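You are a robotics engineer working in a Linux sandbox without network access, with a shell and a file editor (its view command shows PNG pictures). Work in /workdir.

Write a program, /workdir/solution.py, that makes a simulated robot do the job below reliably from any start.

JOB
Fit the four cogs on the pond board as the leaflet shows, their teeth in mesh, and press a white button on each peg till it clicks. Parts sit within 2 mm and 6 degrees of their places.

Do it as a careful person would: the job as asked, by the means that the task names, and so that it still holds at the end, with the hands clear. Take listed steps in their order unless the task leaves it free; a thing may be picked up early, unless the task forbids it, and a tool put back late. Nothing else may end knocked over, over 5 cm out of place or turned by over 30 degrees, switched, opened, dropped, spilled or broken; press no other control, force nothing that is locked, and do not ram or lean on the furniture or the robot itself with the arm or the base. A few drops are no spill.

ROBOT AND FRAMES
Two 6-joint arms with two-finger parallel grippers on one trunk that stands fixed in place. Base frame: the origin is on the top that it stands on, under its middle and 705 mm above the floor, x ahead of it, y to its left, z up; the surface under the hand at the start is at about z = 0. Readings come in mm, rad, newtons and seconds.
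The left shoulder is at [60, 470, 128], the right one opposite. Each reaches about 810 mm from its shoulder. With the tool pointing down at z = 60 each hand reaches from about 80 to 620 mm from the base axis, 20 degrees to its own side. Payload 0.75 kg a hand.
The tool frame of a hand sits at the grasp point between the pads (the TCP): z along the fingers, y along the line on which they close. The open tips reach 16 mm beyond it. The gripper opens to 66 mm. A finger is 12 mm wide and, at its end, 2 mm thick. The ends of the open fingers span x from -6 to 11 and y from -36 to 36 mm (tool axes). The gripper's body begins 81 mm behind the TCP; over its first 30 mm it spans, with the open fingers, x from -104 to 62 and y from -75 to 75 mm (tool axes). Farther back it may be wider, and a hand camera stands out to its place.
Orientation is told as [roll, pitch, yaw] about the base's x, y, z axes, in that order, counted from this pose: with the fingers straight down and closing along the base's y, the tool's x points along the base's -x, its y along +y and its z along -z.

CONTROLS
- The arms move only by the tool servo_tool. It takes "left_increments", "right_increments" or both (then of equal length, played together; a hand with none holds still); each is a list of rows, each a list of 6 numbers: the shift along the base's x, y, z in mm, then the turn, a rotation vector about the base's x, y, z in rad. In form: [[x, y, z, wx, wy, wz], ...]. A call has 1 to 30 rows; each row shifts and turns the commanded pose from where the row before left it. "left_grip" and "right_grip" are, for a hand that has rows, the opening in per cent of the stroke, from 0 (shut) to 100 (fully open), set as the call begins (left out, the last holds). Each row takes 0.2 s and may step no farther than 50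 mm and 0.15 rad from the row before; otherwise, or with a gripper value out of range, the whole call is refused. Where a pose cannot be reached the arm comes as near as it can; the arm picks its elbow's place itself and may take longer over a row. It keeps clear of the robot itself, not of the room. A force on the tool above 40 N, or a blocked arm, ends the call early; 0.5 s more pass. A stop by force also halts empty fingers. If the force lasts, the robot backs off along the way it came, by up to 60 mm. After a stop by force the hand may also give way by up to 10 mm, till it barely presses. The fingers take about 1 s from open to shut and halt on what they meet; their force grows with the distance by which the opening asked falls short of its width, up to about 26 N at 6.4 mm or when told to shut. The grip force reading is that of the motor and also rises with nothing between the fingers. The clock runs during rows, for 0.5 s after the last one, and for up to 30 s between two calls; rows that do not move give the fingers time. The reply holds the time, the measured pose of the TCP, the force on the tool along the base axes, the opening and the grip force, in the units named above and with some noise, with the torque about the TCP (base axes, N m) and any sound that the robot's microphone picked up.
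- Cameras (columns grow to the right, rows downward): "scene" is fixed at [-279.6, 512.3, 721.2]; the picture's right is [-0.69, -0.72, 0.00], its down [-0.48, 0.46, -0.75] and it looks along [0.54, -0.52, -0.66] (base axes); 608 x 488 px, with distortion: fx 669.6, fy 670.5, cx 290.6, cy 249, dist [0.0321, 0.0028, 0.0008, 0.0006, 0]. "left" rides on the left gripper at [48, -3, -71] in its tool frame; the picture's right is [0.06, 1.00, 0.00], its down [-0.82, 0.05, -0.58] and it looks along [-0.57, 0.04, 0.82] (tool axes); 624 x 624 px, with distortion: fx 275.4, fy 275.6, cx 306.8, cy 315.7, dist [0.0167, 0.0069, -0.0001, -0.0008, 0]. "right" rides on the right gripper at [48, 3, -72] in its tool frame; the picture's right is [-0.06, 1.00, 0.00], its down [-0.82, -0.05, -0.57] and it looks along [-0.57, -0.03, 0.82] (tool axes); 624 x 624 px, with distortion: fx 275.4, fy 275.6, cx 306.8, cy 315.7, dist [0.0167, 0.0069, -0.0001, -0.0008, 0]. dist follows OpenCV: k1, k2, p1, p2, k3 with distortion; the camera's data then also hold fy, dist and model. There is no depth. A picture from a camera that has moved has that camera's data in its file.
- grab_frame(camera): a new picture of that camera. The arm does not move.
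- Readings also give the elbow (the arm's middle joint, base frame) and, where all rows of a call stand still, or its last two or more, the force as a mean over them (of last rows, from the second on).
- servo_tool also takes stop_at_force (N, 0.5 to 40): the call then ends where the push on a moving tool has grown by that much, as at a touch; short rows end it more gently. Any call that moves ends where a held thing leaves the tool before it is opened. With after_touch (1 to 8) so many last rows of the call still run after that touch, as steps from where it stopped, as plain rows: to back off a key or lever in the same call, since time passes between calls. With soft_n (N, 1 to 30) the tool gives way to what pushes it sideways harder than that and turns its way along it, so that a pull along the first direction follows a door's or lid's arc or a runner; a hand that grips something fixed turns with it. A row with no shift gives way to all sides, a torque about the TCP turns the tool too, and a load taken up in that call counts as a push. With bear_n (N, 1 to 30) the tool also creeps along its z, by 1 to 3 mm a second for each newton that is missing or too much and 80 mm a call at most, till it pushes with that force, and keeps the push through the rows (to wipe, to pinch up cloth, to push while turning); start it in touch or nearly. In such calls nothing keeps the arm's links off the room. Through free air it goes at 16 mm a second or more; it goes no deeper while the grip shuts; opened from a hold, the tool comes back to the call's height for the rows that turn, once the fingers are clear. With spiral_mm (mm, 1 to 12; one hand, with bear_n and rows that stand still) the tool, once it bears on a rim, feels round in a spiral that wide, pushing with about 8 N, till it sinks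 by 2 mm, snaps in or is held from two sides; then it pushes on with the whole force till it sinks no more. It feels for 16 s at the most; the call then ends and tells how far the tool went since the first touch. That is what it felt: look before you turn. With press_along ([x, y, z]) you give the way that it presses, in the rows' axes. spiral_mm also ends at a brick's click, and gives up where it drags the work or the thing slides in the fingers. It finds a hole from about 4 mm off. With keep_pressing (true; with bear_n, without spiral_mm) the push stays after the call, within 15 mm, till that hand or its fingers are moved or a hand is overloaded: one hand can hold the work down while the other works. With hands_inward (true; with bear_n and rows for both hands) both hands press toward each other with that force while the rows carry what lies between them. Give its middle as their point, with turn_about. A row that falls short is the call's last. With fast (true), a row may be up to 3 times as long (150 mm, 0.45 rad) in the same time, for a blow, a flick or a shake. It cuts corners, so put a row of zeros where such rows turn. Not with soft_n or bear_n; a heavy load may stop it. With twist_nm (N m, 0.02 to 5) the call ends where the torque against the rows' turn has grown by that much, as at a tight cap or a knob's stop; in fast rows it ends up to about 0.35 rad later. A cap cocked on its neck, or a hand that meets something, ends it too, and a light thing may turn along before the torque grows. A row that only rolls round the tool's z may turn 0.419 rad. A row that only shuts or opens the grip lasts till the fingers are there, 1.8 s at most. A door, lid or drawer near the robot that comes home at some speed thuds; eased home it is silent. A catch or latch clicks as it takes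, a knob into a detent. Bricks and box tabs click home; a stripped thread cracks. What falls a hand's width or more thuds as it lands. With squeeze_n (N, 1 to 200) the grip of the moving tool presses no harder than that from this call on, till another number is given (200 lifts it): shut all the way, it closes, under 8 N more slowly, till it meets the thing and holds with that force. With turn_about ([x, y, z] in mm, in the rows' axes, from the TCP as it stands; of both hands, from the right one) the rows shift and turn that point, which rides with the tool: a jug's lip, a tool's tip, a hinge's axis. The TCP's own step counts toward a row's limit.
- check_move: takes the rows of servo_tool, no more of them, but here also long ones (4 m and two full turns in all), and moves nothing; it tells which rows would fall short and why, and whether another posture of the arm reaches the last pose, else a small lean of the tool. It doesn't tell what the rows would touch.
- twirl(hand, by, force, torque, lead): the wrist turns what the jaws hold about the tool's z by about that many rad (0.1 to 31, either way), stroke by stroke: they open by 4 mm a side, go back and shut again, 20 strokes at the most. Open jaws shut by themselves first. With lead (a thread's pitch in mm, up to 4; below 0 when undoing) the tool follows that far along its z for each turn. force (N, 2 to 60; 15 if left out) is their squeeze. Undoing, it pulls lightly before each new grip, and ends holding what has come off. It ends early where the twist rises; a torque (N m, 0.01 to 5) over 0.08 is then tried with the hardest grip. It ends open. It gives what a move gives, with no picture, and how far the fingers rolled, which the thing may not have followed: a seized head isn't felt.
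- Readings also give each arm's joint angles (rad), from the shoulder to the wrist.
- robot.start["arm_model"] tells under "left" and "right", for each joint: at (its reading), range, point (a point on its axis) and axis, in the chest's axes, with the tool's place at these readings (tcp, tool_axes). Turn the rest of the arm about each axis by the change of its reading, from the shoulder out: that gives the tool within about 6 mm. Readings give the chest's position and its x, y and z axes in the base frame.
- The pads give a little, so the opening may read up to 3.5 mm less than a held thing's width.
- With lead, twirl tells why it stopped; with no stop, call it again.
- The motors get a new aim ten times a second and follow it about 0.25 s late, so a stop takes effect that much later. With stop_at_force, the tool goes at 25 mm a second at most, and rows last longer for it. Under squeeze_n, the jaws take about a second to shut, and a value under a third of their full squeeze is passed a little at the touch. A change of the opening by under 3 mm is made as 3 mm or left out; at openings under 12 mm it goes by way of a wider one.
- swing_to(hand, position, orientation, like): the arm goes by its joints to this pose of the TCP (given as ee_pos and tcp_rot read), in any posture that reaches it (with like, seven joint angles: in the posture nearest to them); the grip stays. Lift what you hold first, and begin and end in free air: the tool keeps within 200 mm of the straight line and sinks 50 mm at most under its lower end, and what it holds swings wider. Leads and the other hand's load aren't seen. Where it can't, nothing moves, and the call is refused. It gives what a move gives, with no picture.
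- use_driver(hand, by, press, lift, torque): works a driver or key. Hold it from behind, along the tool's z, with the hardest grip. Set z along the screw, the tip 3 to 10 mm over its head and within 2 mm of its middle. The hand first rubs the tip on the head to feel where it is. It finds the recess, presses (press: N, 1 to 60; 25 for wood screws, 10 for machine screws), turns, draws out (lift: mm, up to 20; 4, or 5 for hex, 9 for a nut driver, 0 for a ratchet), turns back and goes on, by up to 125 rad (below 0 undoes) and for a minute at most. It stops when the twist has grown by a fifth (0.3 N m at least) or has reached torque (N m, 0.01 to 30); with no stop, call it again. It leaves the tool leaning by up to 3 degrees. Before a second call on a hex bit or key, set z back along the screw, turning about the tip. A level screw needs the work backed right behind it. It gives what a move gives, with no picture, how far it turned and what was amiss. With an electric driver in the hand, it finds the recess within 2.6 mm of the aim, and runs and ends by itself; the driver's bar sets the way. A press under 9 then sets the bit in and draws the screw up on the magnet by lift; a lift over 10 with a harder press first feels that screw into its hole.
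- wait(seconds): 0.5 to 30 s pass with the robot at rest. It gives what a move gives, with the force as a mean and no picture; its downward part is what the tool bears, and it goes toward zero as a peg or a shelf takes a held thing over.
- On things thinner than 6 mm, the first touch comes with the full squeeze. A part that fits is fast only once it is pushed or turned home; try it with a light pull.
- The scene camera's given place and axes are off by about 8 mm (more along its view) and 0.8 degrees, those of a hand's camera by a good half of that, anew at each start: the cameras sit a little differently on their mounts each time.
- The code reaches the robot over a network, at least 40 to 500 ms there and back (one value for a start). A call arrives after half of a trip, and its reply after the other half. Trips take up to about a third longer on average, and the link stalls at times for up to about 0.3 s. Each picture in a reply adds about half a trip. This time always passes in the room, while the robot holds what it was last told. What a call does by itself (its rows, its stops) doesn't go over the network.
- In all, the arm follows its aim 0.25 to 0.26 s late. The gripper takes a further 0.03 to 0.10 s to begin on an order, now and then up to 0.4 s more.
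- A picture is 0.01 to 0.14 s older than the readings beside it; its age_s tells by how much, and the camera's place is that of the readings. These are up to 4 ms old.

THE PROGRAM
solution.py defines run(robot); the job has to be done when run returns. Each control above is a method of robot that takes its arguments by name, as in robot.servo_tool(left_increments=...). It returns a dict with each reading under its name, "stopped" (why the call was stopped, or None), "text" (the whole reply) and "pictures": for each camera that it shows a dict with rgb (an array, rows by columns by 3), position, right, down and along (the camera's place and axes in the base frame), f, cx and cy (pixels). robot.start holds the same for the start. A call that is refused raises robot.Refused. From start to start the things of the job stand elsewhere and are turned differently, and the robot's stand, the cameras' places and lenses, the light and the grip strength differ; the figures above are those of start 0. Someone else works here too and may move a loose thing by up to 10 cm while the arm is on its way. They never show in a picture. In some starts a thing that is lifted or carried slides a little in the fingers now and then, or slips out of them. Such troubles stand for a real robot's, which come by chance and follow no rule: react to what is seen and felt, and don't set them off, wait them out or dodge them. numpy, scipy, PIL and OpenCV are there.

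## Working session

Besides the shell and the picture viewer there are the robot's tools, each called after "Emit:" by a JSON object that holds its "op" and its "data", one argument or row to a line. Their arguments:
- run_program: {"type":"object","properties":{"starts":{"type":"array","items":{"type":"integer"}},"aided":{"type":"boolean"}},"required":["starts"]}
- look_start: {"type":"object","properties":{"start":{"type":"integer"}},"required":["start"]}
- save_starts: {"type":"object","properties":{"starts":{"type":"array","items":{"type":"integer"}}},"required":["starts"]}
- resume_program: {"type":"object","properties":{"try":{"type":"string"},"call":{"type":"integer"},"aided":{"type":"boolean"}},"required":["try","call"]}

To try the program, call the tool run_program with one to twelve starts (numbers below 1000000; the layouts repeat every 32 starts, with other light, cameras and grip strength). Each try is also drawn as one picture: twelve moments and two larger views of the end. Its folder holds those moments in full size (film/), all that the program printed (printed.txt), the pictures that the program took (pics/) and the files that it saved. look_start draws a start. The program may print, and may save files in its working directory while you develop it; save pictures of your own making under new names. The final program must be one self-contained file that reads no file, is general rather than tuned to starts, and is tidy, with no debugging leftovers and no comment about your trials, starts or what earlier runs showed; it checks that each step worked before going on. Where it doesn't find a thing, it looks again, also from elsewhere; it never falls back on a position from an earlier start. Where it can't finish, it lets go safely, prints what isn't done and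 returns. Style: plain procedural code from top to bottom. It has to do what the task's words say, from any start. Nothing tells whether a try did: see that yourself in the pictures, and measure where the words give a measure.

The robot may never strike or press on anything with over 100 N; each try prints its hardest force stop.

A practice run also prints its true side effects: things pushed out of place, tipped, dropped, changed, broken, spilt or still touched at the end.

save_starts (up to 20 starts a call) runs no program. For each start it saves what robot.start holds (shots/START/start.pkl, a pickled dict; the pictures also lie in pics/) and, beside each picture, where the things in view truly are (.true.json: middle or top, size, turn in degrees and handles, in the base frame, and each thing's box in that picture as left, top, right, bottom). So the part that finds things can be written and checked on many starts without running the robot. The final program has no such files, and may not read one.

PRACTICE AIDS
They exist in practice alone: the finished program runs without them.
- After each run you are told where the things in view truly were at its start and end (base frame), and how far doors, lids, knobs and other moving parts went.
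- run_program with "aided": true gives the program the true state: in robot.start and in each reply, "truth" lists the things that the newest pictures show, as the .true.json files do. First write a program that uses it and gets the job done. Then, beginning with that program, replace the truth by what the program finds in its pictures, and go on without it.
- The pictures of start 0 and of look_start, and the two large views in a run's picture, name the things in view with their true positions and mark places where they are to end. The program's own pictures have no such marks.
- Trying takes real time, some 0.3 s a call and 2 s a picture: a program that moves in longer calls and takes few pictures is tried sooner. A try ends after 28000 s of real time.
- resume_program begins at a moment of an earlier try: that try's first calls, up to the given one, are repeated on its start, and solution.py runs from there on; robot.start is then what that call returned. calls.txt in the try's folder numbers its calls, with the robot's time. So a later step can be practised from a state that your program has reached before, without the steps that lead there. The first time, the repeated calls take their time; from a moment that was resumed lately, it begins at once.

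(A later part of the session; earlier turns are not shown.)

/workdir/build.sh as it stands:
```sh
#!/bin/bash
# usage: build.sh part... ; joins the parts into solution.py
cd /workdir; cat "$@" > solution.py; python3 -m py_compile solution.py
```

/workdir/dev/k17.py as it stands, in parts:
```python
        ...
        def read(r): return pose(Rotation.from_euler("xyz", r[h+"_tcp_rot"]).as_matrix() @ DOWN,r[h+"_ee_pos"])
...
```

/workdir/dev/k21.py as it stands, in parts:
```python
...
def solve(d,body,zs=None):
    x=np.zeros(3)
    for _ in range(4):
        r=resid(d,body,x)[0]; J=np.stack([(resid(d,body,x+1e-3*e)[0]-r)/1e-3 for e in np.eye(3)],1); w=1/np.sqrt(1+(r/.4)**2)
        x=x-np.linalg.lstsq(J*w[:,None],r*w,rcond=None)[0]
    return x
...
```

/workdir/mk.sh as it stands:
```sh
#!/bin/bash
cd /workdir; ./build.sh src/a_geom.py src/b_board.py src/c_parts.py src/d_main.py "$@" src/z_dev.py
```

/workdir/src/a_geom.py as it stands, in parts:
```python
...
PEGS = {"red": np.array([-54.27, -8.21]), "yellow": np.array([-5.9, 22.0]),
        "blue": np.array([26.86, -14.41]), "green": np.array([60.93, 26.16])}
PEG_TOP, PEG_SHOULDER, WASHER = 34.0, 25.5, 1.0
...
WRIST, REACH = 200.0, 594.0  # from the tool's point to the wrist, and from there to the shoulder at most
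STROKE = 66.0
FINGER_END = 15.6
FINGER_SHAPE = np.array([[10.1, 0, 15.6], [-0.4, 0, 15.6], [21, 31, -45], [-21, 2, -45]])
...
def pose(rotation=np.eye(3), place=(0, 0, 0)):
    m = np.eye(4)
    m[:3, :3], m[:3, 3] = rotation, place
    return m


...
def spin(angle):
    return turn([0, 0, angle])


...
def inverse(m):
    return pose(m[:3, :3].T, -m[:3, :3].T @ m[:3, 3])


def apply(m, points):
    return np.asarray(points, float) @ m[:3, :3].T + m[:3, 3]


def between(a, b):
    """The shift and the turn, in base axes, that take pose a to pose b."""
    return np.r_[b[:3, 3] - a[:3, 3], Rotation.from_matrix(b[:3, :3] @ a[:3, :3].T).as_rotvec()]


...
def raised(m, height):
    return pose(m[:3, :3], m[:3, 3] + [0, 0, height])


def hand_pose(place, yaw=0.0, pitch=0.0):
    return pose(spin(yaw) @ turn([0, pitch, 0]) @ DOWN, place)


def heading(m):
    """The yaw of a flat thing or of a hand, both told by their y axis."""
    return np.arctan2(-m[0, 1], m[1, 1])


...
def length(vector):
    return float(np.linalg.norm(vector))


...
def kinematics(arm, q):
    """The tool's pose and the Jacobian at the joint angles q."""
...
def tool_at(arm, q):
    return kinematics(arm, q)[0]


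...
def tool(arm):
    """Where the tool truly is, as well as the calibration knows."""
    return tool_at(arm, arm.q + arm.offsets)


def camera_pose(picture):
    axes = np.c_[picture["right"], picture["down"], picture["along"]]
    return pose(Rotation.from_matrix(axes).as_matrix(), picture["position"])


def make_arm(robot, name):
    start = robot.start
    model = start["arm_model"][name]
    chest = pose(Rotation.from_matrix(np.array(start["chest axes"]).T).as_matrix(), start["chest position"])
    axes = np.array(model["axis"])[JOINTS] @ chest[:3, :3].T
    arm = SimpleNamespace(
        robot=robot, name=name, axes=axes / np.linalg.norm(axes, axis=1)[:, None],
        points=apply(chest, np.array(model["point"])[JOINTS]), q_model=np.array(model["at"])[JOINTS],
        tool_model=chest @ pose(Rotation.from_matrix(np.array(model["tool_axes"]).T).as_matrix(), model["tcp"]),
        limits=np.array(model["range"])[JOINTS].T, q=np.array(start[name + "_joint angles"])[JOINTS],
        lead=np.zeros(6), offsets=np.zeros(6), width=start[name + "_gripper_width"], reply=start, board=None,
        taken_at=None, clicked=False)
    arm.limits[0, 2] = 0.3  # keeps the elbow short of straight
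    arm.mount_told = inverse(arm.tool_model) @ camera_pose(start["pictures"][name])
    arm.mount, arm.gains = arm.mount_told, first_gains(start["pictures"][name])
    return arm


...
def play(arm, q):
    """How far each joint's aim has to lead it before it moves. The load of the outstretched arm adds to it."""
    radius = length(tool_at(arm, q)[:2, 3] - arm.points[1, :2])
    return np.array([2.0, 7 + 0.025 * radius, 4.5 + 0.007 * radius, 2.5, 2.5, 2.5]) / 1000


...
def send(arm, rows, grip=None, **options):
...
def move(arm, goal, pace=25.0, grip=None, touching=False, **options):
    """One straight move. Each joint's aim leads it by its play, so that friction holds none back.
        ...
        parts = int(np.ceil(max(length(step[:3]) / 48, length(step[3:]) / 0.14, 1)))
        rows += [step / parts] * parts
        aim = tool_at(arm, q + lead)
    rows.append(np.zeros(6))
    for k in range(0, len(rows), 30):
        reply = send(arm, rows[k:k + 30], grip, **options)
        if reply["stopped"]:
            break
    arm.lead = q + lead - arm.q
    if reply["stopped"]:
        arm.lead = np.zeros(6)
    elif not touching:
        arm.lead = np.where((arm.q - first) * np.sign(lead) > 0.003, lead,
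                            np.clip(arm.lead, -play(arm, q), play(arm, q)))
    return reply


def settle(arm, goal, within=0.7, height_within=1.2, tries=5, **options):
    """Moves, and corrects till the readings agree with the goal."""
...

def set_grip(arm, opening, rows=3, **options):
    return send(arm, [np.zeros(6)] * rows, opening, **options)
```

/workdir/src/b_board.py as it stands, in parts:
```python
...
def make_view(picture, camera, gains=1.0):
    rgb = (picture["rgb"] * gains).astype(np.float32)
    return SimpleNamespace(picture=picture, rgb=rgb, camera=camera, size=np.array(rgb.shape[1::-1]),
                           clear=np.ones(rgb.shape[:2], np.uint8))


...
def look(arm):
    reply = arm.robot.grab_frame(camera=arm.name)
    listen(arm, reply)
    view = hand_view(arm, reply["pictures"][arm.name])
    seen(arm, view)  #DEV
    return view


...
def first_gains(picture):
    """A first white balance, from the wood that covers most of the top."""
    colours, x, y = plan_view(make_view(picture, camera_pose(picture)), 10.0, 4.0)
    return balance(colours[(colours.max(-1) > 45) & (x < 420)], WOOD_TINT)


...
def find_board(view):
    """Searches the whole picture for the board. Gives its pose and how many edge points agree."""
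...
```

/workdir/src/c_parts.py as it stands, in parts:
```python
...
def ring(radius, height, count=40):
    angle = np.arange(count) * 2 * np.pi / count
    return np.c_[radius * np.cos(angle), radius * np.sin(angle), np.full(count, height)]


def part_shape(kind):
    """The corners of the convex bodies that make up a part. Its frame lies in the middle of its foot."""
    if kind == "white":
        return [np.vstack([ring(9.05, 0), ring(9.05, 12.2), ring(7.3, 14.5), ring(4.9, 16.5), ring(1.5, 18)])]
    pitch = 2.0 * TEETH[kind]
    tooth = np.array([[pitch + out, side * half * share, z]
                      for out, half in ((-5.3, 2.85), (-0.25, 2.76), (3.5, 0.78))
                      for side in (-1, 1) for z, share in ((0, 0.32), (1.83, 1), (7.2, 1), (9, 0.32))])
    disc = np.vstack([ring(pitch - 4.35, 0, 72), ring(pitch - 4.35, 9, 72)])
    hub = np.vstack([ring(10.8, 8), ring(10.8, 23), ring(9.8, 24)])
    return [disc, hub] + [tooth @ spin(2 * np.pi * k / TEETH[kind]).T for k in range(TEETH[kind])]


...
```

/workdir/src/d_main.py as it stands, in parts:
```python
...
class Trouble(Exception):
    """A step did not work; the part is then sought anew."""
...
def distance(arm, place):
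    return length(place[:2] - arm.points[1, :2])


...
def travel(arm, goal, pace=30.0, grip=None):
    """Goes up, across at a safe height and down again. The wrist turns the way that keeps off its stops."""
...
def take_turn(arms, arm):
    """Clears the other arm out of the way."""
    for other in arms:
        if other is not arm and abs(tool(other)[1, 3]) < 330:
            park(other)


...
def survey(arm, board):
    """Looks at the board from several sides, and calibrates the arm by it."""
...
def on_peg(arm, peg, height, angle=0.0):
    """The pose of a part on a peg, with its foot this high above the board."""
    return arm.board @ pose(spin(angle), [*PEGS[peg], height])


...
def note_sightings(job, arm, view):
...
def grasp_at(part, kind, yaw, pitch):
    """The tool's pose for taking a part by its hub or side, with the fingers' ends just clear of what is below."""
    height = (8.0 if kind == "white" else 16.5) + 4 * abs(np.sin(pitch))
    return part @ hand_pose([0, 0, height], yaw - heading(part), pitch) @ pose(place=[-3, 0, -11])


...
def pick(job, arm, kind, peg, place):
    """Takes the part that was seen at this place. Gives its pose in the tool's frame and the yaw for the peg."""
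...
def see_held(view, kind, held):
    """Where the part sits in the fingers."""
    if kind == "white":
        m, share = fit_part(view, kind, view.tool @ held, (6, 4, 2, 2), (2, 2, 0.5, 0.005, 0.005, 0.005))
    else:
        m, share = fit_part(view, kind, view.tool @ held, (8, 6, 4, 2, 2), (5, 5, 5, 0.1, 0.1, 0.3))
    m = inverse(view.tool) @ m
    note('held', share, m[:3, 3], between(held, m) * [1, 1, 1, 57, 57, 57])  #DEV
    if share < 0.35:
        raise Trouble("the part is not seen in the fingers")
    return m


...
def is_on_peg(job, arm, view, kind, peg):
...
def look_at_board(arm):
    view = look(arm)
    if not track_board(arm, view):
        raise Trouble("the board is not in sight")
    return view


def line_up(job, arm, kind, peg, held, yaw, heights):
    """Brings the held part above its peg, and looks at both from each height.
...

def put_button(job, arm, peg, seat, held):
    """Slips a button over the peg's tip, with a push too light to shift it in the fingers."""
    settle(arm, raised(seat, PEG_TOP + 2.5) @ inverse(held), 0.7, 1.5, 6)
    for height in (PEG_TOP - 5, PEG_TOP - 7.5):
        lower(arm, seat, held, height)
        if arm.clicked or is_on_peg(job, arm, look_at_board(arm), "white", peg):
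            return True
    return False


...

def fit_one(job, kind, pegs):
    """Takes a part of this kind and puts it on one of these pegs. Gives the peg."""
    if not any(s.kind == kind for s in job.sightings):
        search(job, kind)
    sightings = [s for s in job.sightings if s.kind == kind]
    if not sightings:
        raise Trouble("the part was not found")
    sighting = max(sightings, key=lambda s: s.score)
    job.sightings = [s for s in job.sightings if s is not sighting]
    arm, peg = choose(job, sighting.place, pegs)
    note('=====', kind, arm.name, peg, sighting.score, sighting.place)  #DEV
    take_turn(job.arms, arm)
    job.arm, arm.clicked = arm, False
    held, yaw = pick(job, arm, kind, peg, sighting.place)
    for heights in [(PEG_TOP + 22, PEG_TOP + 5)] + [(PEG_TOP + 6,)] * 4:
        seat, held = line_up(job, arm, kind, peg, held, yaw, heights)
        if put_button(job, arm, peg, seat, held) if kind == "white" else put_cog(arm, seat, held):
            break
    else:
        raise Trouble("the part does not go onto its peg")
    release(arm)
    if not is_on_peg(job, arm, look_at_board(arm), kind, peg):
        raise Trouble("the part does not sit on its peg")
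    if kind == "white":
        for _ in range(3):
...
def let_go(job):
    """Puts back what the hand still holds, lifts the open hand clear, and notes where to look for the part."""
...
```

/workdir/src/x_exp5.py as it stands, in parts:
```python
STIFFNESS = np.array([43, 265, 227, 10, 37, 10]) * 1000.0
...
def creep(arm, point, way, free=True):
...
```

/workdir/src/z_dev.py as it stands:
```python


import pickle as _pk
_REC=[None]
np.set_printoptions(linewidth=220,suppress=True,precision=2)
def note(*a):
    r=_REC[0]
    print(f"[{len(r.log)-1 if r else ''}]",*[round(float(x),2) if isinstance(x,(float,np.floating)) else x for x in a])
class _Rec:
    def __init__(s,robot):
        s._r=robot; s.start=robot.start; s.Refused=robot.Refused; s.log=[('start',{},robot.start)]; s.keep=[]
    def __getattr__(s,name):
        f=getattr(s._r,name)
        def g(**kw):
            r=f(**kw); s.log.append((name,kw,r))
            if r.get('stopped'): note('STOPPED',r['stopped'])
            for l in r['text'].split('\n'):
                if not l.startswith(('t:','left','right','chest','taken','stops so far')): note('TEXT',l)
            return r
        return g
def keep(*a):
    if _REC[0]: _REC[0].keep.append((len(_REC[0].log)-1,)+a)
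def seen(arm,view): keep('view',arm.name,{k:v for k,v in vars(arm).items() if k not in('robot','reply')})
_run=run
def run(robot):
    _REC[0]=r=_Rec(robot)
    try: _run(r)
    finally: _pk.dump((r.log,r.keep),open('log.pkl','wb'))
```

```bash
cd /workdir && python3 - <<'E'
p='src/c_parts.py'; s=open(p).read()
s=s.replace("""        return [np.vstack([ring(9.05, 0), ring(9.05, 12.2), ring(7.3, 14.5), ring(4.9, 16.5), ring(1.5, 18)])]
""","""        profile = (9.15, 0), (9.15, 12.3), (8.5, 13.6), (7.4, 14.9), (4.9, 16.8), (1.5, 18)
        return [np.vstack([ring(radius, height) for radius, height in profile])]
""")
open(p,'w').write(s)

p='src/a_geom.py'; s=open(p).read()
s=s.replace("""STROKE = 66.0
""","""STIFFNESS = np.array([43, 265, 227, 10, 37, 10]) * 1000.0  # of the joints, in N mm for each rad
STROKE = 66.0
""")
s=s.replace("lead=np.zeros(6), offsets","lead=np.zeros(6), going=np.zeros(6), offsets")
s=s.replace("""    arm.lead = q + lead - arm.q
    if reply""","""    arm.lead, arm.going = q + lead - arm.q, np.sign(lead)
    if reply""")
s=s.replace('''def set_grip(''','''def creep(arm, point, way, push=0.0):
    """Shifts a point of the tool a little, and adds to its downward push, in N.

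    The shift is made by the waist, the shoulder and the wrist's pitch alone, so that fewer joints stick and slip.
    The push is shared out among the joints so that it does not drive the point sideways."""
    m, jacobian = kinematics(arm, arm.q + arm.offsets)
    slopes = jacobian[:3] + np.cross(jacobian[3:].T, m[:3, :3] @ point).T
    change = np.zeros(6)
    change[[0, 1, 4]] = np.linalg.solve(slopes[:, [0, 1, 4]], way)
    change[np.abs(change) * np.linalg.norm(slopes, axis=0) < 0.15] = 0
    change[1] *= way[2] != 0
    going = np.where(change == 0, arm.going, np.sign(change))
    change += 0.8 * (going - arm.going) * play(arm, arm.q) - push * slopes[2] / STIFFNESS
    aim = arm.q + arm.lead
    reply = send(arm, [between(tool_at(arm, aim), tool_at(arm, aim + change)), np.zeros(6)])
    arm.lead, arm.going = aim + change - arm.q, going
    if reply["stopped"]:
        arm.lead = np.zeros(6)
    return reply


def relax(arm):
    """Brings the joints' aims back to where the joints are, which takes any push off."""
    send(arm, [between(tool_at(arm, arm.q + arm.lead), tool_at(arm, arm.q)) / 3] * 3)
    arm.lead, arm.going = np.zeros(6), np.zeros(6)


def set_grip(''')
open(p,'w').write(s)

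p='src/d_main.py'; s=open(p).read()
s=s.replace("(6, 4, 2, 2), (2, 2, 0.5, 0.005, 0.005, 0.005))","(6, 4, 2, 2), (9, 9, 9, 0.003, 0.003, 0.003))")
a=s.index("def put_button("); b=s.index("def fit_one(")
s=s[:a]+'''def put_button(arm, peg, held):
    """Steers a button onto the peg's tip by the camera, with a push too light to tip it in the fingers."""
    point, behind, waits = held[:3, 3], 0.0, 0
    for _ in range(24):
        view = look_at_board(arm)
        held = see_held(view, "white", held)
        tip = on_peg(arm, peg, PEG_TOP)[:3, 3]
        if apply(view.tool, point)[2] > tip[2] + 2:
            point = held[:3, 3]
        gap = apply(view.tool, held[:3, 3]) - tip
        off, height = length(gap[:2]), max(gap[2], apply(view.tool, point)[2] - tip[2])
        note('gap', spin(-heading(view.tool)) @ gap, height, 'behind', behind, tr(arm, tip))  #DEV
        if arm.clicked or height < -4 or (behind > 2 and height < -1.2 and off < 1):
            return True
        waits += behind > 2
        if waits > 3:
            break
        sink = 0 if behind > 2 or (off > 0.6 and -1.5 < height < 3.5) else float(np.clip(height - 2, 1.2, 3))
        before = apply(tool(arm), point)[2]
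        creep(arm, point, np.r_[-gap[:2] * (off > 0.3), -sink])
        behind = max(behind + sink + apply(tool(arm), point)[2] - before, 0) if height < 2.5 else 0
    return False


def release(arm):
    """Takes the push off, opens the fingers and lifts them clear."""
    relax(arm)
    set_grip(arm, 34)
    arm.taken_at = None
    move(arm, raised(tool(arm), 35), 12)
    set_grip(arm, STROKE)


def press_button(arm, peg, slant):
    """Presses on the button's top with the shut fingers' ends till it clicks.

    It clicks only while it stands straight, so the fingers keep their place, and rock it if that is not enough."""
    tips = np.array([min(5 + 14 * length(slant[:2, 2]), 9.5), 0, FINGER_END])
    goal = pose(slant, on_peg(arm, peg, PEG_SHOULDER + 19)[:3, 3] - slant @ tips)
    travel(arm, raised(goal, 16), grip=0)
    set_grip(arm, 0)
    move(arm, raised(goal, 7), 5)
    look_at_board(arm)
    top, behind = on_peg(arm, peg, PEG_SHOULDER + 19)[:3, 3], 0.0
    for _ in range(16):
        gap = apply(tool(arm), tips) - top
        note('near', spin(-heading(tool(arm))) @ gap, 'behind', behind)  #DEV
        if behind > 2.5 or arm.clicked or gap[2] < -4:
            break
        sink = 0 if length(gap[:2]) > 0.6 and 1 < gap[2] < 3.5 else float(np.clip(gap[2] - 2, 1.2, 3))
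        creep(arm, tips, np.r_[-gap[:2] * (gap[2] > 1), -sink])
        behind = max(behind + sink + apply(tool(arm), tips)[2] - top[2] - gap[2], 0) if gap[2] < 3 else 0
    touch = apply(tool(arm), tips)
    rocking = [radius * spin(angle)[:, 0] for radius in (0.8, 1.5) for angle in np.arange(0, 6.2, np.pi / 3)]
    for push, aside in [(3, np.zeros(3))] * 6 + [(0, aside) for aside in rocking]:
        gap = apply(tool(arm), tips) - touch
        look(arm); note('press', push, spin(-heading(tool(arm))) @ gap, arm.reply[arm.name + '_ft_force'], tr(arm, top))  #DEV
        if arm.clicked or length(gap) > 3.5 or creep(arm, tips, (aside - gap) * [1, 1, 0], push)["stopped"]:
            break
    relax(arm)
    move(arm, raised(goal, 25), 12)
    set_grip(arm, STROKE)


'''+s[b:]
s=s.replace("if put_button(job, arm, peg, seat, held) if kind","if put_button(arm, peg, held) if kind")
open(p,'w').write(s)
p='src/z_dev.py'; s=open(p).read()
s=s.replace("def keep(","""def tr(arm,place):
    r=_REC[0].log[-1][2]
    bs=[t for t in r.get('truth',[]) if 'button' in t['name']]
    if not bs: return ''
    t=min(bs,key=lambda t:np.linalg.norm(np.array(t['centre'])-place))
    return f"T z{t['centre'][2]:.0f} t{t['tilt']}"
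def keep(""")
open(p,'w').write(s)
E
cat > src/x_exp6.py <<'E'

def run(robot):
    job = SimpleNamespace(arms=[make_arm(robot, "left"), make_arm(robot, "right")], sightings=[], done=[], angles={})
    picture = robot.start["pictures"]["scene"]
    board, _ = find_board(make_view(picture, camera_pose(picture), first_gains(picture)))
    pegs = list(PEGS)
    for arm in job.arms[::-1]:
        job.arm = arm; job.sightings = []
        take_turn(job.arms, arm)
        for view in survey(arm, board):
            note_sightings(job, arm, view)
        travel(arm, hand_pose([320, 0.5 * arm.points[1, 1], 170]))
        note_sightings(job, arm, look(arm))
        pegs.sort(key=lambda p: distance(arm, on_peg(arm, p, 0)[:3, 3]))
        side = np.sign(arm.points[1, 1])
        for nb, s in enumerate([s for s in job.sightings if s.kind == 'white' and (s.place[1] - arm.board[1, 3]) * side > 100 and s.score > .6][:3]):
            peg = pegs.pop(0)
            note('=====', arm.name, peg, distance(arm, on_peg(arm, peg, 0)[:3, 3]))
            arm.clicked = False
            try:
                held, yaw = pick(job, arm, 'white', peg, s.place)
                for n in range(2):
                    for k in range(3):
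                        seat, held = line_up(job, arm, 'white', peg, held, yaw, (PEG_TOP + 18,))
                        move(arm, raised(seat, PEG_TOP + 7) @ inverse(held), 5)
                        ok = put_button(arm, peg, held)
                        note('PUT', ok)
                        if ok: break
                        relax(arm)
                    else: raise Trouble('no')
                    was = tool(arm)
                    release(arm)
                    on = is_on_peg(job, arm, look_at_board(arm), 'white', peg)
                    note('RELEASED', on, tr(arm, seat[:3, 3] + [0, 0, 36]))
                    if not on: raise Trouble('fell')
                    if n == 1 or arm.clicked: break
                    part = on_peg(arm, peg, 26.7)
                    pitch = -np.arccos(-was[2, 2])
                    settle(arm, raised(grasp_at(part, 'white', yaw, pitch), 15), 1.5, 3, grip=34)
                    settle(arm, grasp_at(part, 'white', yaw, pitch), 1.3, 1.0, pace=8)
                    held = inverse(tool(arm)) @ part
                    set_grip(arm, 0, 4)
                    held[1, 3] = 0
                    move(arm, raised(tool(arm), 20), 4)
                    held = see_held(look(arm), 'white', held)
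                for k in range(3):
                    if not arm.clicked:
                        press_button(arm, peg, was[:3, :3])
                        is_on_peg(job, arm, look_at_board(arm), 'white', peg)
                        note('PRESSED', arm.clicked, tr(arm, seat[:3, 3] + [0, 0, 36]))
            except Trouble as t:
                note('TROUBLE', t); let_go(job)
E
./mk.sh src/x_exp6.py
```

```text
(no output)
```

Emit:
{"op": "run_program", "data": {
  "starts": [1,24],
  "aided": true
}}

```text
start 1: the program ran to its end; ended at 490 s after 471 calls; force stops 0; side effects: none; picture: runs/013_start1/film.png
truly, at the start (base frame, mm): cog board middle [290.0, 42.0, 26.0], turned -91.0 degrees; red cog middle [317.0, 355.0, 20.0], turned 73.0 degrees; yellow cog middle [252.0, -139.0, 18.0], turned 19.0 degrees; blue cog middle [339.0, -184.0, 18.0], turned 63.0 degrees; green cog middle [312.0, 240.0, 18.0], turned 35.0 degrees; peg button middle [230.0, 355.0, 15.0], turned -97.0 degrees; peg button middle [227.0, 295.0, 15.0], turned -97.0 degrees; peg button middle [226.0, 235.0, 15.0], turned -97.0 degrees; peg button middle [257.0, -213.0, 15.0], turned -91.0 degrees; wooden play tray middle [294.0, -172.0, 7.0], turned -91.0 degrees; leaflet middle [568.0, -9.0, 133.0], turned -98.0 degrees; wooden play tray middle [277.0, 319.0, 7.0], turned -97.0 degrees; teal fish ball middle [478.0, 384.0, 52.0], turned -90.0 degrees; green stacking ring middle [365.0, -315.0, 9.0], turned -90.0 degrees; green and orange spiky ball middle [579.0, 369.0, 59.0], turned 11.0 degrees; orange stacking ring middle [500.0, -325.0, 43.0], turned -90.0 degrees
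truly, at the end (base frame, mm): cog board middle [238.0, 69.0, 26.0], turned -95.0 degrees; red cog middle [317.0, 355.0, 20.0], turned 73.0 degrees; yellow cog middle [252.0, -139.0, 18.0], turned 19.0 degrees; blue cog middle [339.0, -184.0, 18.0], turned 63.0 degrees; green cog middle [312.0, 240.0, 18.0], turned 35.0 degrees; peg button middle [221.0, 43.0, 53.0], turned -134.0 degrees; peg button middle [260.0, 73.0, 53.0], turned -129.0 degrees; peg button middle [234.0, 123.0, 53.0], turned -127.0 degrees; peg button middle [259.0, 6.0, 53.0], turned -44.0 degrees; blue stacking ring middle [285.0, -370.0, 9.0], turned -90.0 degrees; red cube block middle [330.0, -440.0, 16.0], turned -90.0 degrees; blue cylinder block middle [308.0, -493.0, 19.0], turned -73.0 degrees; green stacking ring middle [365.0, -315.0, 9.0], turned -90.0 degrees; wooden play tray middle [294.0, -172.0, 7.0], turned -91.0 degrees; yellow triangle block middle [335.0, -543.0, 19.0], turned -56.0 degrees; shape sorter lid middle [463.0, -515.0, 89.0], turned to -0.0 degrees (shut 0.0, open 115.0)
truly, parts that move: shape sorter lid turns from 0 (shut) to 115 (open) degrees: -0 at the start, -0 to -0 on the way, -0 at the end; top grey drawer slides from 0 (shut) to 296 (open) mm: 0 at the start, 0 to 0 on the way, 0 at the end
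 0.04  0.22  0.15  0.01 -0.   -0.01]
[430] held 0.92 [ 2.95  0.29 18.72] [-0.06  0.08  0.14  0.01  0.   -0.  ]
[430] gap [0.03 0.13 3.07] 3.07 behind 0 T z64 t0
[432] board 572 [ 0.21 -0.12  0.02  0.01  0.03  0.02]
[432] held 0.98 [ 2.97  0.17 18.69] [ 0.01 -0.12 -0.03  0.02  0.01 -0.  ]
[432] gap [0.   0.06 1.62] 1.62 behind 0 T z63 t0
[434] board 550 [-0.18  0.06 -0.25  0.01 -0.    0.01]
[434] held 0.98 [ 3.    0.21 18.6 ] [ 0.03  0.04 -0.09 -0.01  0.   -0.  ]
[434] gap [-0.53  0.47 -1.39] -1.39 behind 0 T z60 t0
[436] board 549 [ 0.05 -0.03 -0.06 -0.    0.01  0.  ]
[436] held 0.98 [ 3.02  0.24 18.57] [ 0.02  0.03 -0.03 -0.01  0.01 -0.  ]
[436] gap [-0.5   0.48 -1.42] -1.42 behind 0 T z60 t0
[438] board 550 [0.1  0.17 0.16 0.03 0.02 0.  ]
[438] held 1.0 [ 3.01  0.2  18.58] [-0.01 -0.04  0.01  0.    0.   -0.  ]
[438] gap [ 0.76  0.62 -1.64] -1.64 behind 0 T z60 t0
[440] board 538 [-0.11 -0.2   0.12  0.01 -0.01  0.02]
[440] held 0.98 [ 3.02  0.19 18.61] [ 0.01 -0.01  0.03 -0.    0.01 -0.  ]
[440] gap [ 0.07 -0.5  -1.94] -1.94 behind 0.6 T z59 t0
[442] board 535 [-0.02 -0.   -0.1   0.01  0.    0.  ]
[442] held 0.98 [ 3.05  0.21 18.53] [ 0.03  0.02 -0.08 -0.    0.01 -0.  ]
[442] gap [ 0.39 -0.34 -2.21] -2.21 behind 1.51 T z59 t0
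[444] board 529 [ 0.07  0.25  0.06  0.01 -0.01 -0.03]
[444] held 1.0 [ 3.03  0.21 18.55] [-0.02  0.    0.02 -0.01  0.   -0.  ]
[444] gap [ 0.22  0.13 -3.41] -3.41 behind 1.79 T z58 t0
[446] board 536 [-0.2  -0.1  -0.3   0.01 -0.   -0.02]
[446] held 0.97 [ 3.06  0.16 18.51] [ 0.03 -0.05 -0.03 -0.    0.   -0.  ]
[446] gap [ 0.2   0.12 -4.14] -4.14 behind 2.29 T z57 t0
[446] PUT True
[451] board 781 [-0.36  0.05 -0.12 -0.09 -0.05 -0.06]
[451] seat white 0.95 [-0.06  0.18 27.37] [-0.23  0.09] -0.12
[451] RELEASED True T z54 t0
[455] board 621 [ 0.43  0.15  0.28 -0.02 -0.    0.03]
[455] near [-1.33  0.56  8.43] behind 0.0
[456] near [ 1.56 -0.29  5.54] behind 0
[457] near [0.18 0.01 1.3 ] behind 0
[458] near [0.09 0.1  1.2 ] behind 1.1
[459] near [-0.45  0.51  1.29] behind 2.39
[460] near [-0.48  0.4   1.28] behind 2.38
[461] near [-0.37  0.11  1.27] behind 2.37
[462] near [-0.62 -0.06  1.27] behind 3.57
[463] press 3 [0. 0. 0.] [-1.3, 6.4, 5.8] T z54 t1
[465] press 3 [ 0.94 -0.77 -0.28] [1.0, -0.2, 10.2] T z54 t4
[466] TEXT heard: snap
[467] press 3 [ 0.18  0.   -1.21] [1.5, -0.7, 11.4] T z53 t0
[471] board 793 [-0.37 -0.27 -0.23  0.    0.   -0.04]
[471] seat white 0.98 [ 0.2   0.25 26.21] [-0.07 -0.26] -0.03
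[471] PRESSED True T z53 t0

start 24: the program ran to its end; ended at 340 s after 358 calls; force stops 0; side effects: none; picture: runs/013_start24/film.png
truly, at the start (base frame, mm): cog board middle [327.0, 141.0, 26.0], turned -98.0 degrees; red cog middle [309.0, 467.0, 20.0], turned 78.0 degrees; yellow cog middle [268.0, -45.0, 18.0], turned 20.0 degrees; blue cog middle [356.0, -88.0, 18.0], turned 64.0 degrees; green cog middle [314.0, 352.0, 18.0], turned 40.0 degrees; peg button middle [223.0, 461.0, 15.0], turned -92.0 degrees; peg button middle [225.0, 401.0, 15.0], turned -92.0 degrees; peg button middle [228.0, 340.0, 15.0], turned -92.0 degrees; peg button middle [274.0, -119.0, 15.0], turned -90.0 degrees; wooden play tray middle [310.0, -77.0, 7.0], turned -90.0 degrees; wooden play tray middle [272.0, 429.0, 7.0], turned -92.0 degrees; teal fish ball middle [478.0, 484.0, 52.0], turned -90.0 degrees; green stacking ring middle [365.0, -215.0, 9.0], turned -90.0 degrees; blue stacking ring middle [285.0, -270.0, 9.0], turned -90.0 degrees; leaflet middle [596.0, 127.0, 133.0], turned -89.0 degrees; yellow stacking ring middle [500.0, -225.0, 61.0], turned -90.0 degrees
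truly, at the end (base frame, mm): cog board middle [327.0, 140.0, 26.0], turned -98.0 degrees; red cog middle [309.0, 467.0, 20.0], turned 78.0 degrees; yellow cog middle [268.0, -45.0, 18.0], turned 20.0 degrees; blue cog middle [356.0, -88.0, 18.0], turned 64.0 degrees; green cog middle [314.0, 352.0, 18.0], turned 40.0 degrees; peg button middle [223.0, 461.0, 15.0], turned -92.0 degrees; peg button middle [309.0, 116.0, 53.0], turned -124.0 degrees; peg button middle [327.0, 195.0, 53.0], turned -114.0 degrees; peg button middle [345.0, 77.0, 53.0], turned -41.0 degrees; blue cylinder block middle [308.0, -393.0, 19.0], turned -73.0 degrees; red cube block middle [330.0, -340.0, 16.0], turned -90.0 degrees; yellow triangle block middle [335.0, -443.0, 19.0], turned -56.0 degrees; blue stacking ring middle [285.0, -270.0, 9.0], turned -90.0 degrees; wooden play tray middle [310.0, -77.0, 7.0], turned -90.0 degrees; green hexagon block middle [308.0, -499.0, 19.0], turned -39.0 degrees; shape sorter lid middle [463.0, -415.0, 89.0], turned to -0.0 degrees (shut 0.0, open 115.0)
truly, parts that move: shape sorter lid turns from 0 (shut) to 115 (open) degrees: -0 at the start, -0 to -0 on the way, -0 at the end; top grey drawer slides from 0 (shut) to 296 (open) mm: 0 at the start, 0 to 0 on the way, 0 at the end
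nd 2.7 T z59 t1
[304] PUT True
[309] board 775 [-0.22 -0.13 -0.6  -0.02 -0.03  0.01]
[309] seat white 0.98 [ 0.39  0.21 27.19] [ 0.27 -0.07] -0.2
[309] RELEASED True T z54 t0
[317] held 0.84 [ 1.51  0.26 18.2 ] [-1.79  0.26 -1.37  0.01  0.    0.  ]
[319] board 636 [0.22 0.21 0.26 0.02 0.02 0.01]
[319] held 0.89 [ 1.56  0.24 18.12] [ 0.05 -0.02 -0.08  0.03  0.01 -0.  ]
[321] board 588 [-0.02 -0.33  0.34  0.   -0.01  0.02]
[321] held 0.98 [ 1.44  0.15 18.34] [-0.12 -0.09  0.22 -0.02 -0.    0.  ]
[321] gap [-2.49 -0.3   4.38] 4.38 behind 0.0 T z66 t1
[323] board 587 [ 0.06  0.07 -0.23  0.01  0.01 -0.02]
[323] held 1.0 [ 1.45  0.16 18.31] [ 0.02  0.01 -0.03 -0.01 -0.    0.  ]
[323] gap [ 0.   -0.26  2.64] 2.64 behind 0 T z64 t0
[325] board 583 [-0.01 -0.05  0.05  0.    0.01  0.  ]
[325] held 1.0 [ 1.47  0.14 18.24] [ 0.02 -0.02 -0.06 -0.02 -0.    0.  ]
[325] gap [0.18 0.07 2.27] 2.27 behind 0 T z64 t0
[327] board 567 [ 0.06 -0.01  0.07 -0.01 -0.01  0.  ]
[327] held 0.98 [ 1.43  0.12 18.32] [-0.04 -0.02  0.08 -0.02 -0.    0.  ]
[327] gap [-0.26  0.33 -0.56] -0.48 behind 0 T z61 t0
[329] board 565 [-0.22 -0.03 -0.01 -0.01 -0.01 -0.  ]
[329] held 1.0 [ 1.4   0.13 18.38] [-0.04  0.01  0.06 -0.01 -0.   -0.  ]
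[329] gap [-0.36  0.39 -1.71] -1.57 behind 0 T z60 t0
[331] board 562 [ 0.05  0.09 -0.08 -0.    0.    0.  ]
[331] held 0.98 [ 1.37  0.14 18.43] [-0.02  0.    0.04 -0.02 -0.   -0.  ]
[331] gap [-0.24  0.33 -1.87] -1.68 behind 1.1 T z60 t0
[333] board 563 [-0.   -0.02  0.08  0.   -0.01 -0.  ]
[333] held 0.98 [ 1.41  0.13 18.37] [ 0.03 -0.01 -0.06 -0.02 -0.    0.  ]
[333] gap [-0.04  0.22 -2.06] -1.93 behind 2.0 T z59 t0
[333] PUT True
[338] board 772 [-0.04 -0.11 -0.49 -0.02 -0.02  0.02]
[338] seat white 1.0 [-0.06  0.47 27.4 ] [-0.04 -0.07] -0.08
[338] RELEASED True T z54 t0
[342] board 631 [-0.1   0.23  0.28  0.04  0.02 -0.03]
[342] near [0.43 0.16 7.39] behind 0.0
[343] near [-0.37  0.44  3.99] behind 0
[344] near [-0.27  0.04  2.59] behind 0
[345] near [ 0.26 -0.03  1.59] behind 0.19
[346] near [ 0.21 -0.16  1.59] behind 1.39
[347] near [ 0.26 -0.25  1.59] behind 2.59
[348] press 3 [0. 0. 0.] [1.2, 0.4, 9.2] T z54 t0
[350] press 3 [ 0.    0.07 -0.14] [1.1, -2.2, 12.7] T z54 t0
[352] press 3 [-0.34 -0.21 -0.23] [1.5, -2.1, 14.1] T z54 t2
[353] TEXT heard: snap
[354] press 3 [-0.61  0.1  -0.93] [-0.2, -1.8, 17.4] T z53 t0
[358] board 776 [ 0.04 -0.05 -0.27 -0.02 -0.01  0.04]
[358] seat white 1.0 [ 0.19  0.36 25.78] [0.3  0.25] 0.13
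[358] PRESSED True T z53 t0
```

```bash
cd /workdir && cat > dev/bm.py <<'E'
import sys,pickle
for run in sys.argv[1:]:
    log,kp=pickle.load(open(run+'/log.pkl','rb')); last=None; out=[]
    for i,(n,k,r) in enumerate(log):
        for t in r.get('truth',[]):
            if t['name']=='cog board':
                c=(*t['centre'][:2],t['yaw'])
                if last is None or max(abs(a-b) for a,b in zip(c,last))>1.5: out.append((i,c)); last=c
    print(run,out)
E
python3 dev/bm.py runs/013_start*; for s in 1 24; do echo "## $s"; cat runs/013_start$s/printed.txt | sed 's/  */ /g' | grep -E "=====|PUT|RELEASED|PRESSED|TROUBLE|press |plan" ; done
```

```text
runs/013_start1 [(0, (290.0, 42.0, -91.0)), (10, (240.0, 67.0, -95.0)), (11, (238.0, 68.0, -95.0))]
runs/013_start24 [(0, (327.0, 141.0, -98.0))]
## 1
[26] ===== right green 515.3
[29] plan [ 0. 0. 34.14]
[71] PUT True
[76] RELEASED True T z54 t0
[112] PUT True
[117] RELEASED True T z54 t0
[128] press 3 [0. 0. 0.] [-2.9, -9.5, 2.9] T z54 t1
[130] press 3 [0.5 0.41 0.16] [-0.1, -0.9, 7.9] T z54 t1
[132] press 3 [0.47 0.55 0.06] [-0.1, -1.9, 10.1] T z54 t1
[134] press 3 [ 0.42 0.33 -0.03] [1.4, 4.6, 15.4] T z54 t1
[136] press 3 [ 0.39 0.25 -1.24] [2.4, 8.1, 17.6] T z53 t0
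[140] PRESSED True T z53 t0
[160] ===== left red 392.08
[163] plan [ 0. 0. -30.84]
[194] PUT True
[199] RELEASED True T z54 t0
[245] PUT True
[250] RELEASED True T z54 t0
[263] press 3 [0. 0. 0.] [-2.7, 7.3, 10.2] T z54 t3
[265] press 3 [ 0.44 -0.11 0. ] [-3.2, 4.2, 14.0] T z54 t4
[267] press 3 [ 0.28 -0.22 -0.3 ] [0.5, -2.9, 17.2] T z54 t4
[269] press 3 [-0.35 0.28 -1.12] [-0.9, 0.2, 23.7] T z53 t1
[273] PRESSED True T z53 t0
[273] ===== left yellow 449.72
[276] plan [ 0. 0. -31.72]
[306] PUT True
[311] RELEASED True T z54 t0
[341] PUT True
[346] RELEASED True T z54 t0
[358] press 3 [0. 0. 0.] [-3.1, 6.5, 9.5] T z54 t2
[360] press 3 [ 1.12 -0.44 -0.18] [-2.9, 3.6, 16.6] T z54 t7
[362] press 3 [ 0.86 -0.6 -0.38] [0.8, -1.6, 15.5] T z53 t6
[364] press 3 [-0.45 0.5 -1.22] [0.7, 1.3, 17.5] T z53 t0
[368] PRESSED True T z53 t0
[368] ===== left blue 459.91
[371] plan [ 0. 0. -34.74]
[408] PUT True
[413] RELEASED True T z54 t0
[446] PUT True
[451] RELEASED True T z54 t0
[463] press 3 [0. 0. 0.] [-1.3, 6.4, 5.8] T z54 t1
[465] press 3 [ 0.94 -0.77 -0.28] [1.0, -0.2, 10.2] T z54 t4
[467] press 3 [ 0.18 0. -1.21] [1.5, -0.7, 11.4] T z53 t0
[471] PRESSED True T z53 t0
## 24
[18] ===== right green 613.18
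[21] plan [ 0. -18. 30.44]
[50] PUT True
[55] RELEASED True T z54 t0
[92] PUT True
[97] RELEASED True T z54 t0
[117] press 3 [0. 0. 0.] [-7.6, -15.1, -2.4] T z54 t0
[119] press 3 [-1.71 0.7 -2.85] [-6.2, -13.1, -1.4] T z54 t0
[121] press 3 [-2.26 1.34 -3.76] [-7.8, -15.3, 2.5] T z54 t1
[125] PRESSED False T z54 t0
[139] press 3 [0. 0. 0.] [-5.2, -10.0, 1.1] T z54 t0
[141] press 3 [ 0.43 0.39 -0.55] [5.3, 12.5, 13.9] T z54 t2
[143] press 3 [-0.66 0.19 -0.57] [7.3, 13.0, 15.0] T z54 t1
[145] press 3 [-0.82 0. -0.48] [-0.8, -3.1, 12.5] T z54 t2
[147] press 3 [-0.88 0.23 -1.34] [9.2, 13.3, 19.7] T z53 t1
[151] PRESSED True T z53 t0
[171] ===== left red 384.57
[174] plan [ 0. 0. -22.95]
[204] PUT True
[209] RELEASED True T z54 t0
[233] PUT True
[238] RELEASED True T z54 t0
[253] press 3 [0. 0. 0.] [-4.3, 5.5, 8.7] T z54 t7
[255] press 3 [-0. -0.01 -0.1 ] [-3.6, 6.5, 11.1] T z54 t7
[257] press 3 [-0.14 -0.01 -0.21] [1.5, 1.9, 15.3] T z54 t7
[259] press 3 [-0.29 -0.1 -0.51] [1.6, -0.2, 16.8] T z53 t8
[261] press 3 [-0.25 -0.1 -0.63] [2.6, -1.1, 27.6] T z53 t7
[263] press 3 [-0.14 0.36 -1.1 ] [-2.4, 2.6, 21.2] T z53 t4
[267] PRESSED True T z53 t0
[267] ===== left blue 434.94
[270] plan [ 0. 0. -28.02]
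[304] PUT True
[309] RELEASED True T z54 t0
[333] PUT True
[338] RELEASED True T z54 t0
[348] press 3 [0. 0. 0.] [1.2, 0.4, 9.2] T z54 t0
[350] press 3 [ 0. 0.07 -0.14] [1.1, -2.2, 12.7] T z54 t0
[352] press 3 [-0.34 -0.21 -0.23] [1.5, -2.1, 14.1] T z54 t2
[354] press 3 [-0.61 0.1 -0.93] [-0.2, -1.8, 17.4] T z53 t0
[358] PRESSED True T z53 t0
```

```bash
cd /workdir && python3 - <<'E'
import pickle
for run in ('runs/012_start1','runs/013_start1'):
    log,kp=pickle.load(open(run+'/log.pkl','rb'))
    for i in range(1,14):
        n,k,r=log[i]
        b=[(t['centre'],t['yaw']) for t in r.get('truth',[]) if t['name']=='cog board']
        print(run[5:8],i,n,r.get('t'),r.get('right_ee_pos'),r.get('right_ft_force'),r.get('left_ee_pos'),b)
E
cat runs/013_start1/printed.txt | sed 's/  */ /g' | grep -E "survey|calib" | head -12
```

```text
012 1 servo_tool 2.4 [349.1, -58.7, 213.2] [2.1, 2.8, 1.1] [256.7, 376.3, 192.6] [([290.0, 42.0, 26.0], -91.0)]
012 2 servo_tool 3.5 [349.1, -58.7, 213.2] [1.6, 2.7, 1.9] [260.2, 376.7, 190.5] [([290.0, 42.0, 26.0], -91.0)]
012 3 servo_tool 5.8 [262.7, -14.5, 168.1] [5.8, 12.9, 2.3] [260.7, 377.0, 190.5] [([290.0, 42.0, 26.0], -91.0)]
012 4 servo_tool 6.8 [265.7, -13.3, 170.0] [2.3, 4.1, -1.5] [260.8, 377.1, 190.7] [([290.0, 42.0, 26.0], -91.0)]
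012 5 grab_frame None None None None [([290.0, 42.0, 26.0], -91.0)]
012 6 servo_tool 10.2 [279.2, 12.2, 128.1] [-7.3, -13.4, -3.1] [261.1, 377.0, 190.7] [([290.0, 42.0, 26.0], -91.0)]
012 7 servo_tool 11.2 [279.8, 10.1, 129.3] [6.4, 15.6, 2.5] [261.2, 377.0, 190.7] [([290.0, 42.0, 26.0], -91.0)]
012 8 grab_frame None None None None [([290.0, 42.0, 26.0], -91.0)]
012 9 servo_tool 16.2 [274.1, 2.9, 121.0] [4.7, 12.7, 1.1] [261.5, 377.1, 190.7] [([290.0, 42.0, 26.0], -91.0)]
012 10 servo_tool 17.3 [276.5, 2.4, 120.4] [6.5, 12.9, 1.5] [261.5, 377.1, 190.7] [([290.0, 42.0, 26.0], -91.0)]
012 11 grab_frame None None None None [([290.0, 42.0, 26.0], -91.0)]
012 12 servo_tool 20.6 [252.8, -41.8, 117.5] [4.5, 9.0, 0.4] [261.7, 377.0, 190.7] [([290.0, 42.0, 26.0], -91.0)]
012 13 servo_tool 21.7 [252.3, -41.2, 114.5] [3.0, 9.9, 0.5] [261.7, 377.0, 190.6] [([290.0, 42.0, 26.0], -91.0)]
013 1 servo_tool 2.5 [349.1, -58.7, 213.2] [2.1, 2.8, 1.1] [257.0, 376.3, 192.6] [([290.0, 42.0, 26.0], -91.0)]
013 2 servo_tool 3.5 [349.1, -58.7, 213.2] [2.2, 3.6, 2.4] [259.1, 376.7, 190.0] [([290.0, 42.0, 26.0], -91.0)]
013 3 servo_tool 5.8 [263.4, -14.7, 167.0] [5.6, 11.1, 2.5] [258.9, 376.9, 189.5] [([290.0, 42.0, 26.0], -91.0)]
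013 4 servo_tool 6.9 [265.0, -15.4, 167.8] [3.9, 7.4, 0.3] [258.8, 377.2, 189.4] [([290.0, 42.0, 26.0], -91.0)]
013 5 grab_frame None None None None [([290.0, 42.0, 26.0], -91.0)]
013 6 servo_tool 10.2 [279.6, 13.1, 130.5] [-4.6, -8.2, -1.3] [258.9, 377.0, 188.8] [([290.0, 42.0, 26.0], -91.0)]
013 7 servo_tool 11.3 [278.9, 11.7, 128.6] [3.9, 8.9, -0.4] [258.9, 377.1, 188.7] [([290.0, 42.0, 26.0], -91.0)]
013 8 grab_frame None None None None [([290.0, 42.0, 26.0], -91.0)]
013 9 servo_tool 16.2 [275.4, 2.2, 121.9] [4.4, 11.1, 0.7] [258.8, 377.4, 188.0] [([290.0, 42.0, 26.0], -91.0)]
013 10 servo_tool 17.3 [275.7, 3.2, 121.1] [6.4, 12.4, 1.8] [258.8, 377.4, 187.9] [([240.0, 67.0, 26.0], -95.0)]
013 11 grab_frame None None None None [([238.0, 68.0, 26.0], -95.0)]
013 12 servo_tool 20.4 [208.9, -24.5, 117.8] [2.1, 7.8, -0.4] [258.8, 377.4, 187.7] [([238.0, 68.0, 26.0], -95.0)]
013 13 servo_tool 21.5 [208.4, -24.5, 115.1] [2.4, 10.5, 0.2] [258.8, 377.4, 187.6] [([238.0, 68.0, 26.0], -95.0)]
[5] survey 772 [294.74 45.27 14.84] -91.32
[8] survey 798 [293.64 43.83 14.75] -91.39
[11] survey 732 [240.95 72.41 15.06] -95.66
[14] survey 648 [240.88 72.32 16.8 ] -95.4
[17] survey 742 [240.11 71.88 15.45] -95.69
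[17] calib right fingers 72 worst 58.33 offs [-0.9 -1.58 3.4 0.96 -2.22 4.1 ] dX [ -6.06 -2.05 -12.27] [ 1.41 0.2 -1.65] board [259.85 43.74] -97.5 fing [-0.73 0.23 -3.46]
[20] survey 665 [243.69 72.03 15.37] -95.63
[20] calib right fingers 72 worst 61.23 offs [ 0.56 -2.06 3.82 0.14 -2.46 10.75] dX [-5.15 -0.75 -9.39] [ 1.63 -0.08 -1.57] board [247.77 51.99] -103.65 fing [-0.76 0.2 -3.45]
[23] survey 793 [240.86 73.11 16.11] -95.53
[23] calib right fingers 72 worst 3.98 offs [ 0. 0.29 -0.59 0.7 0.75 0.16] dX [-0.14 0.86 -3.59] [ 0.4 -0.3 -0.18] board [236.72 69.53] -95.86 fing [-0.81 0.19 -3.46]
[145] survey 684 [239.61 75.88 14.29] -93.66
[148] survey 769 [240.25 76.76 13.7 ] -93.66
```

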